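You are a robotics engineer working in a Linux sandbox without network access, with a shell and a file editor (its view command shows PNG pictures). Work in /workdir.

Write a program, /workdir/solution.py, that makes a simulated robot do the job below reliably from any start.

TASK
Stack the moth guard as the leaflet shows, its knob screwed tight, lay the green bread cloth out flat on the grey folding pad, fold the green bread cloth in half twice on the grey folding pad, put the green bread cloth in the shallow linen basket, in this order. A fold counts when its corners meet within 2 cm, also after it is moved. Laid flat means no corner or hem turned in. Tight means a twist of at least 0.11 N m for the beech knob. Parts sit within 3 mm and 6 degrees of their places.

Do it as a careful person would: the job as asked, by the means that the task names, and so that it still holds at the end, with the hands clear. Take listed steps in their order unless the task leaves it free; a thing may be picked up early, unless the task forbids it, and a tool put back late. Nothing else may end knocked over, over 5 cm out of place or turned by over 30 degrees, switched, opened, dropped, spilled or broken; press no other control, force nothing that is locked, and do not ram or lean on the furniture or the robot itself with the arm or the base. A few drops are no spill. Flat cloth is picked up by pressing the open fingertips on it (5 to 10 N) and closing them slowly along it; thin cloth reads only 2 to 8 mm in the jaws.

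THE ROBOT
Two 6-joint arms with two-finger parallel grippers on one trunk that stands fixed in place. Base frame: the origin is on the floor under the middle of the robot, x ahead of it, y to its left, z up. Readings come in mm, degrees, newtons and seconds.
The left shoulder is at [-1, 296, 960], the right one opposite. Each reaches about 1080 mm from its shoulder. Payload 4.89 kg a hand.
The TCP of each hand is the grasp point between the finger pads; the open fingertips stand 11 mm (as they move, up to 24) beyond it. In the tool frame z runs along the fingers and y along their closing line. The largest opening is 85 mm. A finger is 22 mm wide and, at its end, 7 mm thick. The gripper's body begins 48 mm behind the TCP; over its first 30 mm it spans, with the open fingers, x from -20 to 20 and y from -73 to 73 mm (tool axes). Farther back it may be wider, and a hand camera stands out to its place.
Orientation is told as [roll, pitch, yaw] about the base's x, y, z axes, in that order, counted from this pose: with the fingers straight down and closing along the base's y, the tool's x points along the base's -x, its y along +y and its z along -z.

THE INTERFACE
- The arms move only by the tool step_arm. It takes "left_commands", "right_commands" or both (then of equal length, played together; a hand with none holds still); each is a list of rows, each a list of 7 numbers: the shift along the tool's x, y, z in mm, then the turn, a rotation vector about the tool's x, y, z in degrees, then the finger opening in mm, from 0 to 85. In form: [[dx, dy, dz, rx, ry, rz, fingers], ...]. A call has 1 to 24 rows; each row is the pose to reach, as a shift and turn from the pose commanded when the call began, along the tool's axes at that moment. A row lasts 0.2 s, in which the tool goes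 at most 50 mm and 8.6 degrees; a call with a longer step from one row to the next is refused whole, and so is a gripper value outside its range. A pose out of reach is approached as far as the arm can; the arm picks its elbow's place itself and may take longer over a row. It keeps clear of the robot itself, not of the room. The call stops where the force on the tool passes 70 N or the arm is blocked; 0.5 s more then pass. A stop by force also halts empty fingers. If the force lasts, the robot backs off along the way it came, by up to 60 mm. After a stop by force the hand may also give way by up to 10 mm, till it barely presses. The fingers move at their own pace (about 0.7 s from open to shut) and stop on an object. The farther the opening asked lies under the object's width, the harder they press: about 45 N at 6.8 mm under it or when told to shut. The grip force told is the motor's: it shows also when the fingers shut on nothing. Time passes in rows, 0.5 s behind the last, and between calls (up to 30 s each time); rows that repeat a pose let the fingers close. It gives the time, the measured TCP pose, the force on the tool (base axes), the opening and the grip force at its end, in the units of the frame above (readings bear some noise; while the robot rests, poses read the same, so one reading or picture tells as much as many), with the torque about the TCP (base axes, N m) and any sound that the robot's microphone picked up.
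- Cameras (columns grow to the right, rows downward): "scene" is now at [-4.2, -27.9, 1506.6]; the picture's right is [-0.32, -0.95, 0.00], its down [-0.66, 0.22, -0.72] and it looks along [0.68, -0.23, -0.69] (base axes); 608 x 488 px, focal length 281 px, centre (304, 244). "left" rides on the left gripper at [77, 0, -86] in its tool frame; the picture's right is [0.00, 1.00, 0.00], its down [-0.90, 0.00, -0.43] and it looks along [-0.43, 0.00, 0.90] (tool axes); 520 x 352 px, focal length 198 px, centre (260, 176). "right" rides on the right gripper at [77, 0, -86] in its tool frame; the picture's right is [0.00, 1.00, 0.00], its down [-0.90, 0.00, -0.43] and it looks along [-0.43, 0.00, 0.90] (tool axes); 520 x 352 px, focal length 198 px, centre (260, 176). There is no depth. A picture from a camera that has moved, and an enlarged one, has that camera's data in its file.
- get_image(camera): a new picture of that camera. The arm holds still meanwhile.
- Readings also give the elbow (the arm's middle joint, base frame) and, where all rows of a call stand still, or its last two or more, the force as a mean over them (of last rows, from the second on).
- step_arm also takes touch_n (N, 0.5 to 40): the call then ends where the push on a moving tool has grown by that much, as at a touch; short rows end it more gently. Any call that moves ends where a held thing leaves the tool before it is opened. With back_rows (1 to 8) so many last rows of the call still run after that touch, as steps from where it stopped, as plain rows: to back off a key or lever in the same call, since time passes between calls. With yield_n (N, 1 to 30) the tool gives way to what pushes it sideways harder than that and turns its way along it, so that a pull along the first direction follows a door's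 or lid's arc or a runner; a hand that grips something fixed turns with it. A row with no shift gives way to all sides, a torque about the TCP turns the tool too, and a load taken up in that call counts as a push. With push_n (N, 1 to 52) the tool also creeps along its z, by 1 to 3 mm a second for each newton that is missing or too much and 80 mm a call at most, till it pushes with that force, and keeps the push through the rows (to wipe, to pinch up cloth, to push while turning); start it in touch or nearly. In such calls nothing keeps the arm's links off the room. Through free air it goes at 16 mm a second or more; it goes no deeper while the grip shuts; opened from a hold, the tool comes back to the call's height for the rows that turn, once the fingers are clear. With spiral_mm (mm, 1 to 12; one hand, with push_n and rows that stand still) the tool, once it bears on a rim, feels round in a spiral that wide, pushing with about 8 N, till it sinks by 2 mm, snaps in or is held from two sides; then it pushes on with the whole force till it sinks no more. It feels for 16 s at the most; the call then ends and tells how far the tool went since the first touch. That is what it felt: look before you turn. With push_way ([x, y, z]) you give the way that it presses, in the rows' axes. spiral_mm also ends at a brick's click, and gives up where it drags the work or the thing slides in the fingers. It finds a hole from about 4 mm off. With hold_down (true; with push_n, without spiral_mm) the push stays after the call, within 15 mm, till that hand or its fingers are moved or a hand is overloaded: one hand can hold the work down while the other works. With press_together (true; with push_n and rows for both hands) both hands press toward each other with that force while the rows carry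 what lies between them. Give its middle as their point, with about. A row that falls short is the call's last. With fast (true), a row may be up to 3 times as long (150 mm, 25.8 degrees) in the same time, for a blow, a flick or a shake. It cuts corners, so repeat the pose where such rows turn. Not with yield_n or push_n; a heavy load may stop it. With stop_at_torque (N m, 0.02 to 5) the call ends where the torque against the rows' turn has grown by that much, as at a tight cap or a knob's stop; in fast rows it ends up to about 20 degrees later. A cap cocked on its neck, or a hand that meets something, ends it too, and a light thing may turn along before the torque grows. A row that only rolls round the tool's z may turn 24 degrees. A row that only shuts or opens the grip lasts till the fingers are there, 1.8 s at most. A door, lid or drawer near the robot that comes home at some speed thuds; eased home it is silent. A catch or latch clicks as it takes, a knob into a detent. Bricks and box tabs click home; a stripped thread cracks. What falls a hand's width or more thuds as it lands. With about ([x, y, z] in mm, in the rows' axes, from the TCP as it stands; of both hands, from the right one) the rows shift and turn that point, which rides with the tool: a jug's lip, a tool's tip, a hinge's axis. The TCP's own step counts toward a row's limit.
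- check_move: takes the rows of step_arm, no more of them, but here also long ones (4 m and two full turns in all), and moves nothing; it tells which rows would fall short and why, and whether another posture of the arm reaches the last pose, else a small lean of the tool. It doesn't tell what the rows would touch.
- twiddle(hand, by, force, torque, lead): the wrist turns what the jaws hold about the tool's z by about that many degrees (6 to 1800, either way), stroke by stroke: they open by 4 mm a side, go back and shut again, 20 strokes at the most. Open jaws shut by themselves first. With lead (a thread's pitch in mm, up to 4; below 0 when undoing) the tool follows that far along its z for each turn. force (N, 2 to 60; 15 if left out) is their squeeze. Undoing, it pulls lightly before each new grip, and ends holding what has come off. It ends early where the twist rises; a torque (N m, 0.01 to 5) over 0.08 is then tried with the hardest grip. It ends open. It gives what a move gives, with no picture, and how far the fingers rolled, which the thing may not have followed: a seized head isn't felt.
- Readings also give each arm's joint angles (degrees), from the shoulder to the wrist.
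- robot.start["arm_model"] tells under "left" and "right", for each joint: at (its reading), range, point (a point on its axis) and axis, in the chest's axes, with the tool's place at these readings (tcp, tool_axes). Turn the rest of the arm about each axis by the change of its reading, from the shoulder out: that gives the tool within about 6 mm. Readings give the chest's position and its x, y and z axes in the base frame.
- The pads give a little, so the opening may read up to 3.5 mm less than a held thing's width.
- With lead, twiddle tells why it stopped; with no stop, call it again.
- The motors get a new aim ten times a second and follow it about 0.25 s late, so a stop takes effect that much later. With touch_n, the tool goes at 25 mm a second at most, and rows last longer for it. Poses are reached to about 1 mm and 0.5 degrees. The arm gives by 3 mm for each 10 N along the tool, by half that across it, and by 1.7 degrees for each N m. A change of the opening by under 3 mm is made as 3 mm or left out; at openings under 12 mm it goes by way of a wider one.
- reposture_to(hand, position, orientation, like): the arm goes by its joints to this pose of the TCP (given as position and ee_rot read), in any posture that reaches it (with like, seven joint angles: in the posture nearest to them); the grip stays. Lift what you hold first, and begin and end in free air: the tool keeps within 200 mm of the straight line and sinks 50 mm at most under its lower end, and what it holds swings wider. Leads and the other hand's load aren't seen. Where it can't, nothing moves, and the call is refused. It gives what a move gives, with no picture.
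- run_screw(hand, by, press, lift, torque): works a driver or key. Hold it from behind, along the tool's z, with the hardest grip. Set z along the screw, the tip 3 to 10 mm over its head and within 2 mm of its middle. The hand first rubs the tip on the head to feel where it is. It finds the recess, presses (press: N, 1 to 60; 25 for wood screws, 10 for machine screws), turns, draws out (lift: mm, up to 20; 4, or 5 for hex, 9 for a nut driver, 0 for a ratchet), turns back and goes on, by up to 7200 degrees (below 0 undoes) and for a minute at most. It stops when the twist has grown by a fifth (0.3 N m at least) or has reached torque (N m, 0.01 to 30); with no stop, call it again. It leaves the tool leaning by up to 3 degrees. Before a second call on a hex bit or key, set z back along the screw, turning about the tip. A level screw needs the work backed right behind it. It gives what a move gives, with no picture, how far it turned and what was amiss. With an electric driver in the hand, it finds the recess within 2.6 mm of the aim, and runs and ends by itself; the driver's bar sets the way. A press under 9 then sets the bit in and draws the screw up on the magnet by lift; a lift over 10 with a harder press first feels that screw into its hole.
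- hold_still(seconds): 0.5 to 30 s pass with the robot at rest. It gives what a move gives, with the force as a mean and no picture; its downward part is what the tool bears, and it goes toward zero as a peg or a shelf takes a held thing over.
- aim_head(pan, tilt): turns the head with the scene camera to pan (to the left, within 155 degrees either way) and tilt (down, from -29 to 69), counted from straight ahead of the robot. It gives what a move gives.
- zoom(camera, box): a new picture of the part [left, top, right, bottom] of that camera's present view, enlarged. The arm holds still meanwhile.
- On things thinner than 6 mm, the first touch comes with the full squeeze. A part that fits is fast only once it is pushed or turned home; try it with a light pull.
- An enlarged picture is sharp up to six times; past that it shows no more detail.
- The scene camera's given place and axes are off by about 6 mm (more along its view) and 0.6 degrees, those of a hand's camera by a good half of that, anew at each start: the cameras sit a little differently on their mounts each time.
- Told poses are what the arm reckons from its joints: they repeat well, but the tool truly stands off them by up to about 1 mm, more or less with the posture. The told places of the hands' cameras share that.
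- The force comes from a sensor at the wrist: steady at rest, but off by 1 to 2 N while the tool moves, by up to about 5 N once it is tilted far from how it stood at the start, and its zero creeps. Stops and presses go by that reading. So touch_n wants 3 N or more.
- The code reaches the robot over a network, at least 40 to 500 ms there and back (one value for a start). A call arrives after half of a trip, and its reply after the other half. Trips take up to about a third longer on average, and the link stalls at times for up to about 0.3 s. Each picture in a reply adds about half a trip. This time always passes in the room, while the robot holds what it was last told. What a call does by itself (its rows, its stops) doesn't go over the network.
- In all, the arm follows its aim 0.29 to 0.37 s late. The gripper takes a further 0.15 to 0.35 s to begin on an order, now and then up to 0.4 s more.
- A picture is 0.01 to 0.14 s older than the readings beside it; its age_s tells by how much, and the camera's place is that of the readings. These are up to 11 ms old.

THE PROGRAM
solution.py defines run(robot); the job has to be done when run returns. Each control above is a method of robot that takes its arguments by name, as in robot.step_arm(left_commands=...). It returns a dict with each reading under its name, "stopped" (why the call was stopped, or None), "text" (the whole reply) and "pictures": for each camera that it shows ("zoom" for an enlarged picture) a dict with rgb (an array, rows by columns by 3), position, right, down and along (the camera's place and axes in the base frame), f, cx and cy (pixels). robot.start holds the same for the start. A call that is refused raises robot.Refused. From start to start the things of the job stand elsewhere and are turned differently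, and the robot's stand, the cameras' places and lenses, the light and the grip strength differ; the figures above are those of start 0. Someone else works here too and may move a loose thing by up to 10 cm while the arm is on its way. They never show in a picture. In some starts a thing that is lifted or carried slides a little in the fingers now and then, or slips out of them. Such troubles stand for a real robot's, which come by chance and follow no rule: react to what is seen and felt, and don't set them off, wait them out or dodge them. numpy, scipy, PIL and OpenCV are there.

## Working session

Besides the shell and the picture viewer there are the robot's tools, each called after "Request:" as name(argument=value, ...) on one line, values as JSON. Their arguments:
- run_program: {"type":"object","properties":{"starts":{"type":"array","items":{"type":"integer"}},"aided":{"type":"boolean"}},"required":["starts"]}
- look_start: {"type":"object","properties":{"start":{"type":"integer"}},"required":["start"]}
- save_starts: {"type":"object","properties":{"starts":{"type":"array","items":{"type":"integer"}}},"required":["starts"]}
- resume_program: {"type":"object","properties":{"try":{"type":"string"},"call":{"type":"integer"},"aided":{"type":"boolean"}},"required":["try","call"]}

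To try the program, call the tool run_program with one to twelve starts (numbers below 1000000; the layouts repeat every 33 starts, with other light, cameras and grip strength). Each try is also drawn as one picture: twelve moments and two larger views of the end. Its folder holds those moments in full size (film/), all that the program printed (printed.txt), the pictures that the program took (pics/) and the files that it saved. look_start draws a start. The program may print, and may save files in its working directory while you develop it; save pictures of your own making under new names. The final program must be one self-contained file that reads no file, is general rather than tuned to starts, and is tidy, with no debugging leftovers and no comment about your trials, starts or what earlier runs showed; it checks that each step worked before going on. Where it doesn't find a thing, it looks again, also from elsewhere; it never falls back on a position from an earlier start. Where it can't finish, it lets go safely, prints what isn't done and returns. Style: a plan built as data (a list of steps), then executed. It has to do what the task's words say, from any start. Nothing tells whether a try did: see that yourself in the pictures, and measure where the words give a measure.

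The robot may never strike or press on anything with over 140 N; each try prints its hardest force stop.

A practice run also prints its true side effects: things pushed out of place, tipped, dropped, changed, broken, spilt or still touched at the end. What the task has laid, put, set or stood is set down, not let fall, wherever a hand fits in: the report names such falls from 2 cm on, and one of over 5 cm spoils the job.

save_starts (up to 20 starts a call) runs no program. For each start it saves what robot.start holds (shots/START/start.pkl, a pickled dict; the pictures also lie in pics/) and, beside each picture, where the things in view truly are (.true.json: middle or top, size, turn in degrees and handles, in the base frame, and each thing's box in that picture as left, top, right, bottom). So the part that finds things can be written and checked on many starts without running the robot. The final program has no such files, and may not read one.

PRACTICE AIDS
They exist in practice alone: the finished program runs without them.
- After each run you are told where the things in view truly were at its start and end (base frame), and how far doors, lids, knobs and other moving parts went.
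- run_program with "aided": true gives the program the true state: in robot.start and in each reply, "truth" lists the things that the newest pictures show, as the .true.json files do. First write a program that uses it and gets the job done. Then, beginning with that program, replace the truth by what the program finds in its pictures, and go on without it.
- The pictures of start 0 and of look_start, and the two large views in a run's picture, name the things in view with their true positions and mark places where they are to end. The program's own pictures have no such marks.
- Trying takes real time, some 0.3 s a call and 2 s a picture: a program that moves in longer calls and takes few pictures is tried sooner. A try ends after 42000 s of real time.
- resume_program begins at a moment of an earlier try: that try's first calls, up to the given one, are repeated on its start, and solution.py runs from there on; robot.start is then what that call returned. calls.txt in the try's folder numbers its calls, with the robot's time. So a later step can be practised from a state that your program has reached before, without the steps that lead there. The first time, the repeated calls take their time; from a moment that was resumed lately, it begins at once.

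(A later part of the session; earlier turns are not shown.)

```bash
cd /workdir && ls runs | tail -30 && wc -l src/*.py exp/*.py && cat tools/dev.sh tools/final.sh tools/res.sh
```

```text
047_start744
048_start760
048_start761
048_start768
048_start769
048_start774
048_start781
048_start782
048_start785
048_start786
048_start787
048_start788
048_start791
049_start782
050_start788
051_start788
052_start782
053_start782
054_start792
054_start797
054_start799
054_start803
054_start805
054_start809
054_start814
054_start815
054_start817
054_start818
054_start821
054_start822
   338 src/a_base.py
   158 src/b_room.py
   227 src/c_see.py
   189 src/d_outline.py
    61 src/dev.py
   436 src/e_guard.py
   455 src/f_cloth.py
   127 src/g_fold.py
    55 src/h_plan.py
     5 exp/_room.py
    12 exp/all.py
    23 exp/c1.py
    59 exp/c2.py
    12 exp/cloth.py
    30 exp/common.py
    18 exp/cr.py
    36 exp/e1.py
    34 exp/e2.py
    81 exp/e3.py
    80 exp/e4.py
    39 exp/f1.py
    18 exp/f2.py
    32 exp/f3.py
    18 exp/f4.py
    13 exp/f5.py
    62 exp/fc.py
   104 exp/g1.py
    15 exp/g2.py
    35 exp/g3.py
    23 exp/g4.py
    97 exp/log.py
    14 exp/mix.py
   190 exp/old_c_see.py
   355 exp/old_e_guard.py
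   361 exp/old_f_cloth.py
   129 exp/old_g_fold.py
    18 exp/s1.py
    25 exp/s2.py
    28 exp/st.py
    17 exp/st2.py
    43 exp/st3.py
    19 exp/st4.py
    46 exp/v1.py
  4137 total
#!/bin/bash
cd /workdir; tools/mk.sh src/a_base.py src/c_see.py src/d_outline.py src/b_room.py src/e_guard.py src/f_cloth.py src/g_fold.py src/h_plan.py src/dev.py exp/log.py "$@"; date
#!/bin/bash
cd /workdir; tools/mk.sh src/a_base.py src/c_see.py src/d_outline.py src/b_room.py src/e_guard.py src/f_cloth.py src/g_fold.py src/h_plan.py; date
#!/bin/bash
# res.sh exp/X.py rundir:call ... : dev build with the states of earlier tries; setup(robot) gives room, plan
cd /workdir; python3 - "${@:2}" <<'P' > exp/_room.py
import sys
print('def setup(robot):\n    b=Body(robot); room=Room(b); plan=make_plan(room)')
for a in sys.argv[1:]:
    d,n=a.split(':'); s=[l.split(' ',1)[1] for l in open(f'runs/{d}/state.txt') if int(l.split(' ',1)[0])<=int(n)][-1]
    print(f"    if _START=={d.split('start')[1]}: _N[0]={n}; S={s.strip()}")
print("    for o,d in zip((room,_G['G'],_G['C'],b),S): vars(o).update(d)\n    return room,plan")
P
tools/dev.sh exp/_room.py $1
```

```bash
cd /workdir && cat src/e_guard.py
```

```text
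# ---------------------------------------------------------------- the moth guard

Kind = namedtuple("Kind", "name colour radius height")
FOOT = Kind("foot", "grey", 32.4, 14.7)
RING = Kind("cedar ring", "red", 24.1, 13.1)
CAPSULE = Kind("lavender capsule", "purple", 20.1, 21.0)
KNOB = Kind("beech knob", None, 14.2, 23.5)
KNOB_PROFILE = np.array([(-11.75, 10.3), (-6.5, 10.3), (-3.5, 14.2), (9.0, 13.4), (11.75, 11.5)])
KNOB_TIPPED = 72
Part = namedtuple("Part", "kind centre score")


class Guard:
    """Builds the moth guard with the left hand. The kinds give proportions; the scale is measured."""

    LEANING = [(yaw, -50, 0) for yaw in range(50, 250, 5)]
    BOARD = 9.0
    PITCH = 1.0
    TWIST = 0.17

    def __init__(self, room, order):
        self.room, self.body = room, room.body
        self.length = FOOT.height + sum(kind.height for kind in order) + 0.4 * KNOB.height
        self.scale = None
        self.rod = self.base = self.top = None
        self.stacked, self.loose, self.parked, self.spots, self.tried = [], [], [], [], []
        self.grip = None
        self.capped = False

    @property
    def tip(self):
        return self.base + self.scale * self.length

    def circles(self, picture, kind, near, within, cell, slack=0.08):
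        scales = (0.88, 1.24) if self.scale is None else (self.scale * (1 - slack), self.scale * (1 + slack))
        return round_things(picture, near, within, cell, [kind.radius * s for s in scales], kind.colour)

    def scan(self, shift=(0, 0)):
        """Looks over the table beside the pad for the rod and the loose parts; gives the picture."""
        room = self.room
        middle = room.pad.at(shift[0] - 40, room.pad.half + 125 + shift[1], self.BOARD + 11)
        picture = room.view("left", middle, 420, 235)
        if self.scale is None:
            sizes = [radius / kind.radius for kind in (RING, CAPSULE)
                     for score, _, radius in self.circles(picture, kind, middle, 240, 1.0) if score > 0.55]
            if not sizes:
                raise Miss("the parts of the moth guard are not in sight")
            self.scale = float(np.median(sizes))
            self.base = room.z + self.BOARD
            self.top = self.base + self.scale * FOOT.height
        if shift == (0, 0) or self.rod is None:
            self.find_stack(picture, middle)
        self.loose = []
        for kind in (RING, CAPSULE, KNOB):
            for score, centre, _ in self.circles(picture, kind, middle, 290, 1.4):
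                taken = any(norm(centre - other.centre) < self.scale * other.kind.radius + 12 for other in self.loose)
                behind = room.pad.local(centre)[0] > room.pad.half - 40 and room.pad.local(centre)[1] < 330
                if score > (0.36 if kind is KNOB else 0.45) and not (taken or behind or self.on_stack(picture, centre)):
                    self.loose.append(Part(kind, centre, score))
        self.list_posts()
        return picture

    def find_stack(self, picture, middle):
        """The rod stands where the foot and the topmost part are seen one above the other."""
        feet = tops = self.circles(picture, FOOT, at_height(middle, self.base + 11), 250, 1.4)
        if self.stacked:
            tops = self.circles(picture, self.stacked[-1], at_height(middle, self.top - 3), 250, 1.4, 0.04)
            tops.append((0.2 + sum(score for score, centre, _ in tops if norm((centre - self.rod)[:2]) < 9), self.rod, 0))
        totals = [score + sum(foot[0] for foot in feet if norm((foot[1] - centre)[:2]) < 20) for score, centre, _ in tops]
        if max(totals, default=0) < 0.6:
            raise Miss("the foot of the moth guard is not in sight")
        self.rod = at_height(tops[np.argmax(totals)][1], 0)

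    def on_stack(self, picture, centre):
        sight = (centre - picture.position) / (centre - picture.position)[2]
        return any(norm((centre + (z - centre[2]) * sight - self.rod)[:2]) < 31 * self.scale
                   for z in np.linspace(self.base, self.top, 12))

    def list_posts(self, without=None):
        self.room.posts["guard"] = [(*self.rod[:2], self.base + FOOT.height * self.scale, FOOT.radius * self.scale),
                                    (*self.rod[:2], self.top, RING.radius * self.scale), (*self.rod[:2], self.tip, 5)]
        self.room.posts["parts"] = [
            (*part.centre[:2], self.room.z + self.BOARD + part.kind.height * self.scale, part.kind.radius * self.scale)
            for part in self.loose + self.parked
            if part.score > 0.45 and (without is None or norm((part.centre - without)[:2]) > 20)]

    def search(self, kind):
        """Yields places where a loose part of a kind seems to lie, looking farther round as needed."""
        for shift in ((0, 0), (-40, -300), (60, 40), (-60, 200), (-40, -480)):
            self.scan(shift)
            found = [part for part in self.loose if part.kind is kind]
            if kind is not KNOB:
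                middle = np.mean([part.centre for part in self.loose if part.score > 0.45] + [self.rod], 0)
                found.sort(key=lambda part: norm((part.centre - middle)[:2]) if not self.stacked else part.centre[0])
            found.sort(key=lambda part: (part.score < 0.58) + sum(norm(part.centre - p) < 20 for p in self.tried))
            for part in found[:3]:
                self.tried.append(part.centre)
                self.list_posts(without=part.centre)
                yield at_height(part.centre, self.room.z + self.BOARD)
        raise Miss(f"no loose {kind.name} is in sight")

    def grip_pose(self, kind, bottom, yaw, lean, rise):
        """The pose at which the lowest corners of the pads are beside a part's axis, so far above its bottom."""
        axes = tool_axes(yaw, lean)
        corner = np.array([11 * np.sign(lean), 0, finger_length(2 * kind.radius * self.scale)])
        inset = 11 * np.clip(1 - abs(lean) / 45, 0, 1) * np.sign(lean) * heading(yaw)
        return bottom + rise * UP - axes @ corner - inset, axes

    def easiest(self, kind, bottom, options, ignore=(), hand="left"):
        """Of some (yaw, lean, drawback), the yaw and lean that come down to a part best, and how easy that is."""
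        room, rated = self.room, []
        for yaw, lean, drawback in options:
            poses = [self.grip_pose(kind, bottom, yaw, lean, rise) for rise in np.linspace(2, room.z + 205 - bottom[2], 5)]
            ease = room.ease(hand, poses, 2 * kind.radius * self.scale + 14, ignore)
            merit = min(ease, 7) - drawback - room.twist(hand, poses[0]) / 120 - abs(lean) / 40 + random.random()
            rated.append((merit, yaw, lean, ease))
        return max(rated)[1:]

    def look_at(self, kind, bottom, yaw, lean):
        """A picture of a part from as near as the open hand may come."""
        room, reach = self.room, self.body.reach["left"]
        poses = [self.grip_pose(kind, bottom, yaw + turned, lean, rise)
                 for turned in (0, 20, -20, 45, -45) for rise in range(60, 230, 40)]
        poses = [(reach.nearest(p, axes, 8), axes) for p, axes in poses]
        room.hop("left", *max(poses, key=lambda pose: min(6, room.clearance("left", *pose, 85), 6 + 5 * reach.margin(*pose))), 85)
        return self.body.look("left", bottom + 12 * UP, kind.radius * self.scale + 26)

    def close_look(self, kind, bottom, yaw, lean):
        """The middle of a part's underside, and the way uphill if it lies across the board's edge."""
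        picture, radius = self.look_at(kind, bottom, yaw, lean), kind.radius * self.scale
        found = self.circles(picture, kind, bottom + (kind.height * self.scale - 2) * UP, 20, 0.5, 0.11)
        if not found or found[0][0] < 0.45:
            raise Miss(f"the {kind.name} is not where it was")
        plan = Plan(picture, at_height(found[0][1], self.room.z + self.BOARD), radius + 20)
        offsets = plan.xy - found[0][1][:2]
        apart = np.linalg.norm(offsets, axis=-1)
        band = plan.seen & (apart > radius + 8) & (apart < radius + 20)
        for other in self.room.posts["parts"] + self.room.posts["guard"][:1]:
            band &= np.linalg.norm(plan.xy - other[:2], axis=-1) > other[3] + 12
        yellow = blurred(tint(plan.rgb, "yellow"), 1.5)
        pale, deep = np.percentile(yellow[band], (15, 90))
        board = band & (yellow > (pale + deep) / 2)
        tilted = deep - pale > 0.13 and board.sum() < 0.58 * band.sum()
        return at_height(found[0][1], plan.z), bearing(offsets[board].mean(0)) if tilted else None

    def grasp(self, kind, bottom, yaw, lean, rise, feel=True, hand="left"):
        """Lowers the open fingers round a part, feeling for what it lies on, and shuts them; gives that height."""
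        body, width = self.body, 2 * kind.radius * self.scale
        p, axes = self.grip_pose(kind, bottom, yaw, lean, 0)
        above = p + (kind.height * self.scale + 12) * UP
        body.travel({hand: [(at_height(p, body.aim[hand][0][2]), axes, None), (None, None, width + 14), (above, None, None)]})
        if feel:
            body.travel({hand: [(p + 5 * UP, None, None)] + [(p - z * UP, None, None) for z in range(-3, 18, 2)]},
                        touch_n=3)
            spread = (finger_length(width) - finger_length(width + 14)) * math.cos(math.radians(lean))
            felt = body.pose(hand)[0][2] - p[2] + spread
            if felt > 4.5:
                raise Miss(f"a finger came down on something beside the {kind.name}")
            p, bottom = p + felt * UP, bottom + felt * UP
        if body.go(hand, p + rise * UP, axes, touch_n=None if feel else 4)["stopped"]:
            raise Miss(f"a finger came down on the {kind.name}")
        body.go(hand, opening=0)
        if not 0.72 * width < body.width(hand) < width + 5:
            raise Miss(f"the {kind.name} is not in the jaws")
        self.grip = kind, lean, rise
        self.parked = [part for part in self.parked if norm(part.centre - bottom) > 25]
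        return bottom

    @property
    def knob_yaw(self):
        return bearing(self.rod - self.body.reach["left"].base) + 75

    def from_above(self, bottom, ignore=()):
        """How easily a place is reached with the fingers straight down, also once the stack has its full height."""
        room = copy.copy(self.room)
        room.posts = {**room.posts, "stack": [(*self.rod[:2], self.tip, RING.radius * self.scale)]}
        return room.ease("left", [(bottom + z * UP, tool_axes(self.knob_yaw + turned))
                                  for turned in (0, 45, 90) for z in (24, 225)], 50, ignore)

    def set_down(self, hand, turns=range(0, 360, 30)):
        """Puts the held part on a level, free spot that the left hand reaches with its fingers straight down.
        The hand's yaw is one of some turns from the left arm's way to that spot."""
        room, body, (kind, lean, rise), rated = self.room, self.body, self.grip, []
        for spot in self.spots + [room.pad.at(x, y) for x in (-175, -120, -60, 0) for y in (175, 120, 60, 0)]:
            free = min(self.from_above(spot), room.clearance("left", spot + 24 * UP, FINGERS_DOWN, 0) - 22)
            for yaw in bearing(spot - body.reach["left"].base) + np.array(turns):
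                poses = [self.grip_pose(kind, spot, yaw, lean, z) for z in (rise, 100, 200)]
                merit = min(25, free) + 3 * min(6, room.ease(hand, poses, 70)) - room.twist(hand, poses[0]) / 120
                rated.append((merit - norm(spot - body.aim[hand][0]) / 100, spot, poses[0]))
        _, spot, (p, axes) = max(rated, key=lambda option: option[0])
        room.hop(hand, p + 22 * UP, axes)
        body.go(hand, p - 8 * UP, touch_n=3, pace=2)
        body.go(hand, opening=min(85, body.width(hand) + 16))
        self.grip = None
        self.parked.append(Part(kind, spot, 1))
        room.park("right")
        return spot

    def shift(self, kind, bottom, along=None, tipped=0):
        """Moves a part to a free spot, gripping it across a bearing if there is room; the right hand fetches what
        is too far for the left. A knob that lies tipped toward that bearing is set upright on the way, or else
        laid so that it can be."""
        def righted(yaw, lean):
            return lean + tipped * math.cos(math.radians(yaw - (along or 0)))
        options = [(yaw, lean, (0 if along is None else abs(wrap(yaw - along, 180)) / 10) + 9 * (abs(righted(yaw, lean)) > 49))
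                   for yaw in (along or 0) + np.arange(0, 360, 180 if tipped else 15) for lean in range(-45, 46, 15)]
        for hand in HANDS:
            yaw, lean, _ = self.easiest(kind, bottom, options, hand=hand)
            above = self.grip_pose(kind, bottom, yaw, lean, 52)
            if self.body.reach[hand].margin(*above) > -5:
                break
            self.room.park(hand)
        else:
            raise Miss(f"the {kind.name} is out of reach")
        rise = 2 if tipped else 0.3 * kind.height * self.scale - 2
        self.room.hop(hand, *above, 2 * kind.radius * self.scale + 14)
        self.grasp(kind, bottom, yaw, lean, rise, kind is KNOB, hand)
        if abs(righted(yaw, lean)) > 49:
            return self.set_down(hand, (-90, 90))
        self.grip = kind, righted(yaw, lean), rise
        return self.set_down(hand)

    def take(self, kind):
        """Grips a loose ring or capsule, once it lies level and free."""
        bottom = next(self.search(kind))
        for moved in (False, True):
            yaw, lean, ease = self.easiest(kind, bottom, self.LEANING)
            bottom, uphill = self.close_look(kind, bottom, yaw, lean)
            if moved or uphill is None and ease > -3:
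                break
            bottom = self.shift(kind, bottom, uphill)
        self.spots.append(self.grasp(kind, bottom, yaw, lean, 0.5 * kind.height * self.scale - 5))
        if not self.stacked:
            self.scale = (self.body.width("left") + 1.6) / (2 * kind.radius)

    def stand_knob(self):
        """The place of the knob, once it stands upright where the hand can take it from above."""
        for bottom in self.search(KNOB):
            for leeway in (8, 0, 0, 0, 0):
                yaw, lean, _ = self.easiest(KNOB, bottom, self.LEANING)
                picture = self.look_at(KNOB, bottom, yaw, lean)
                score, middle, axis = turned_thing(picture, bottom + 11 * UP, KNOB_PROFILE * self.scale, KNOB_TIPPED)
                light = sample(log_colours(picture.rgb, 3)[0], picture.pixel(middle + [(0, 0, 12), (0, 8, 12)]))
                bottom = at_height(middle, bottom[2])
                if score < 0.51:
                    break
                if axis[2] < 0.9:
                    bottom = self.shift(KNOB, bottom + 4 * heading(bearing(axis)), bearing(axis), KNOB_TIPPED)
                elif light[0] < light[1] - 0.4:
                    bottom = self.shift(KNOB, bottom, yaw, 90)
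                elif self.from_above(bottom, ["parts"]) < leeway:
                    bottom = self.shift(KNOB, bottom)
                else:
                    self.tried.pop()
                    return bottom

    def sight_rod(self, poses):
        """Measures the rod's place from some poses of the hand."""
        pictures = []
        for p, axes in poses:
            self.room.hop("left", self.body.reach["left"].nearest(p, axes), axes, height=0 if pictures else 225)
            pictures.append(self.body.look("left", at_height(self.rod, self.tip - 10), 32))
        if self.capped:
            face = at_height(self.rod, self.top + 0.8 * KNOB.height * self.scale)
            seen = [circle[1] for picture in pictures for circle in self.circles(picture, KNOB, face, 14, 0.4)[:1]]
            if len(seen) < 2:
                raise Miss("the knob is not where it was")
            self.rod = at_height(np.mean(seen, 0), 0)
            return
        if self.tip - self.top < 17:
            rod, plainness = rod_stub(pictures, at_height(self.rod, self.top + 6))
        else:
            rod, plainness = upright_rod(pictures, self.rod, (max(self.top + 2, self.tip - 45), self.tip - 5), 3 * self.scale)
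        if plainness < 0.12:
            raise Miss("the rod is not where it was")
        self.rod = at_height(rod, 0)

    def ring_on_top(self):
        picture = self.scan()
        pixels = picture.pixel([at_height(self.rod, self.top + 10) + 12 * heading(way) for way in range(0, 360, 20)])
        return np.median(sample(tint(picture.rgb, "red") - tint(picture.rgb, "purple"), pixels)) > 0.23

    def stack(self, kind):
        """Gets a ring or capsule onto the stack. One that has slipped from the jaws may be there already."""
        if not self.grip or self.ring_on_top() != (kind is RING):
            self.grip = None
            self.take(kind)
            self.top = self.thread()
        self.grip = None
        self.stacked.append(kind)
        self.top += kind.height * self.scale
        self.list_posts()

    def thread(self):
        """Carries the held part down the rod; gives the height of its seat."""
        body, (kind, lean, rise) = self.body, self.grip
        height = kind.height * self.scale
        yaw = self.easiest(kind, at_height(self.rod, self.top), self.LEANING, ["guard"])[0]
        p, axes = self.grip_pose(kind, at_height(self.rod, self.tip + 14), yaw, lean, rise)
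        self.sight_rod([(p + 50 * heading(yaw) + side * heading(yaw + 90), axes) for side in (38, -38)])
        for _ in range(3):
            p = self.grip_pose(kind, at_height(self.rod, self.tip), yaw, lean, rise)[0]
            face = at_height(self.rod, self.tip + height - 1.5) + body.pose("left")[0] - p
            found = self.circles(body.look("left", face, 36), kind, face, 14, 0.4)
            if not found or found[0][0] < 0.3:
                raise Miss(f"the {kind.name} has turned in the jaws")
            p = p + face - found[0][1]
            body.travel({"left": [(p + 14 * UP, axes, None), (p + 7 * UP, None, None)]})
            depth = self.tip - self.top
            downs = [*np.arange(-5, 8, 2.0), *np.linspace(9, depth - 6, 5), *np.arange(depth - 4, depth + 13, 2.0)]
            body.travel({"left": [(p - down * UP, None, None) for down in downs]}, touch_n=4)
            if p[2] - body.pose("left")[0][2] > 10:
                break
            body.go("left", p + 14 * UP)
            self.sight_rod([(p + 14 * UP + 50 * heading(yaw) + side * heading(yaw + 90), axes) for side in (30, -45)])
        else:
            raise Miss(f"the {kind.name} does not go onto the rod")
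        if p[2] - body.pose("left")[0][2] < depth - 5:
            body.go("left", p - (depth + 10) * UP, touch_n=12, yield_n=2, pace=6)
        seat = self.tip - p[2] + body.pose("left")[0][2]
        if not -6 < seat - self.top < 8:
            raise Miss(f"the {kind.name} has not come to rest on the stack")
        body.go("left", opening=2 * RING.radius * self.scale + 16)
        body.go("left", body.aim["left"][0] + 22 * UP + 25 * heading(yaw))
        return np.clip(seat, self.top - 3, self.top + 3)

    def make_room(self):
        """Takes the left hand out of the right arm's way, with what it holds."""
        self.room.hop("left", self.room.berth("left"), tool_axes(self.knob_yaw))

    def hold_foot(self):
        """The right hand takes hold of the foot, so that it does not turn along with the knob."""
        room, body = self.room, self.body

        def pose(yaw, back=0):
            p, axes = self.grip_pose(FOOT, at_height(self.rod, self.base) - 6 * heading(yaw), yaw, 49, 2.5)
            return p + back * (UP - heading(yaw)), axes
        yaw = max(range(-30, 91, 5), key=lambda y: min(
            15, room.ease("right", [pose(y), pose(y, 50)], 85, ["guard"])) - abs(y - 45) / 20)
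        self.make_room()
        room.hop("right", *pose(yaw, 55), 85)
        if body.go("right", pose(yaw)[0], touch_n=4, pace=10)["stopped"]:
            if norm(body.pose("right")[0] - pose(yaw)[0]) > 6:
                raise Miss("the right hand met something on its way to the foot")
            body.go("right", pose(yaw)[0] + 3 * UP)
        body.go("right", opening=0)
        if abs(body.width("right") - 2 * FOOT.radius * self.scale) > 9:
            raise Miss("the foot is not in the right hand's jaws")

    def roll(self, degrees, pitch=0.0, opening=None, **options):
        """Turns the left hand about its upright axis; with an opening, it lets go for the turn and shuts after it."""
        p, axes = self.body.aim["left"]
        angles = np.linspace(0, degrees, math.ceil(abs(degrees) / 23) + 1)
        rows = [(p + angle / 360 * pitch * UP, turn(UP, angle) @ axes, opening or 0) for angle in angles]
        return self.body.play({"left": rows + [(*rows[-1][:2], 0)] if opening else rows[1:]}, **options)

    def set_knob(self):
        """Centres the knob in the jaws by two grips across each other and sets it on the rod."""
        room, body = self.room, self.body
        rise, width = 0.25 * KNOB.height * self.scale, 2 * KNOB.radius * self.scale
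        bottom, yaw = self.stand_knob(), self.knob_yaw
        room.hop("left", *self.grip_pose(KNOB, bottom, yaw + 90, 0, 50), width + 14)
        self.grasp(KNOB, bottom, yaw + 90, 0, rise)
        self.roll(-90, opening=width + 18)
        if abs(body.width("left") - width) > 3:
            raise Miss("the knob is not upright in the jaws")
        p = self.over_rod()
        body.go("left", p - 24 * UP)
        if not body.go("left", p - 42 * UP, touch_n=4, pace=1)["stopped"]:
            raise Miss("the knob has missed the rod")

    def over_rod(self):
        """Gives the left hand's place for a knob 40 mm above its seat, once the right hand holds the foot
        and has slid it within the left one's reach."""
        body, yaw = self.body, self.knob_yaw
        p, axes = self.grip_pose(KNOB, at_height(self.rod, self.top + 40), yaw, 0, 0.25 * KNOB.height * self.scale)
        self.sight_rod([(p, tool_axes(yaw + turned)) for turned in (80, 0)])
        self.hold_foot()
        nearer = body.reach["left"].nearest(p, axes) - p
        if norm(nearer) > 1:
            body.go("right", body.aim["right"][0] + nearer, pace=3)
            self.rod = self.rod + nearer
        self.sight_rod([(p + nearer, tool_axes(yaw + turned)) for turned in (0, 80)])
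        return at_height(self.rod, p[2])

    def tighten(self):
        """Turns the knob on in small steps; tells whether the wrist comes to feel the full twist."""
        slack = self.body.state["left_moment"][2]
        return any(slack - self.roll(-8)["left_moment"][2] > self.TWIST for _ in range(12))

    def screw_knob(self):
        """Runs the knob down the thread, tightens it and feels that it sits on the stack."""
        body, width = self.body, 2 * KNOB.radius * self.scale
        if self.capped:
            self.scan()
            body.go("left", self.over_rod() - 36 * UP)
            body.go("left", opening=0)
        else:
            self.set_knob()
        lowest = self.grip_pose(KNOB, at_height(self.rod, self.top), 0, 0, 3.5)[0][2]
        for _ in range(18):
            stroke = max(10, 165 + body.state["left_joint angles"][6])
            snug = self.roll(-stroke, self.PITCH * (body.aim["left"][0][2] > lowest), stop_at_torque=0.07)["stopped"]
            self.roll(165 - body.state["left_joint angles"][6], opening=width + 9)
            self.capped = abs(body.width("left") - width) < 3
            if not self.capped:
                raise Miss("the knob has come off the rod")
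            if snug and self.tighten():
                break
        else:
            raise Miss("the knob does not get tight")
        crown = at_height(self.rod, self.top + KNOB.height * self.scale + finger_length(0))
        body.travel({"left": [(None, None, width + 9), (crown + 12 * UP, None, None), (None, None, 0)]})
        body.go("left", crown - 6 * UP, touch_n=3, pace=1.5)
        if abs(body.pose("left")[0][2] - crown[2]) > 4.5:
            raise Miss("the knob does not sit on the stack")
        self.top = self.tip + 0.6 * KNOB.height * self.scale
        self.loose = self.parked = []
        self.list_posts()
        self.let_go()

    def let_go(self):
        """Sets down what the left hand holds, frees the foot and takes both hands away."""
        room, body = self.room, self.body
        if body.opening["left"] == 0 and (self.capped or not self.grip or body.width("left") < 8):
            body.go("left", opening=min(85, body.width("left") + 16))
        p, axes = body.aim["right"]
        if p[2] < room.z + 300:
            self.make_room()
            body.travel({"right": [(None, None, 85), (p + 12 * UP - 70 * axes[:, 2], None, None)]}, pace=14)
        room.park("right")
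        if body.opening["left"] == 0:
            self.set_down("left")
        room.park("left")
```

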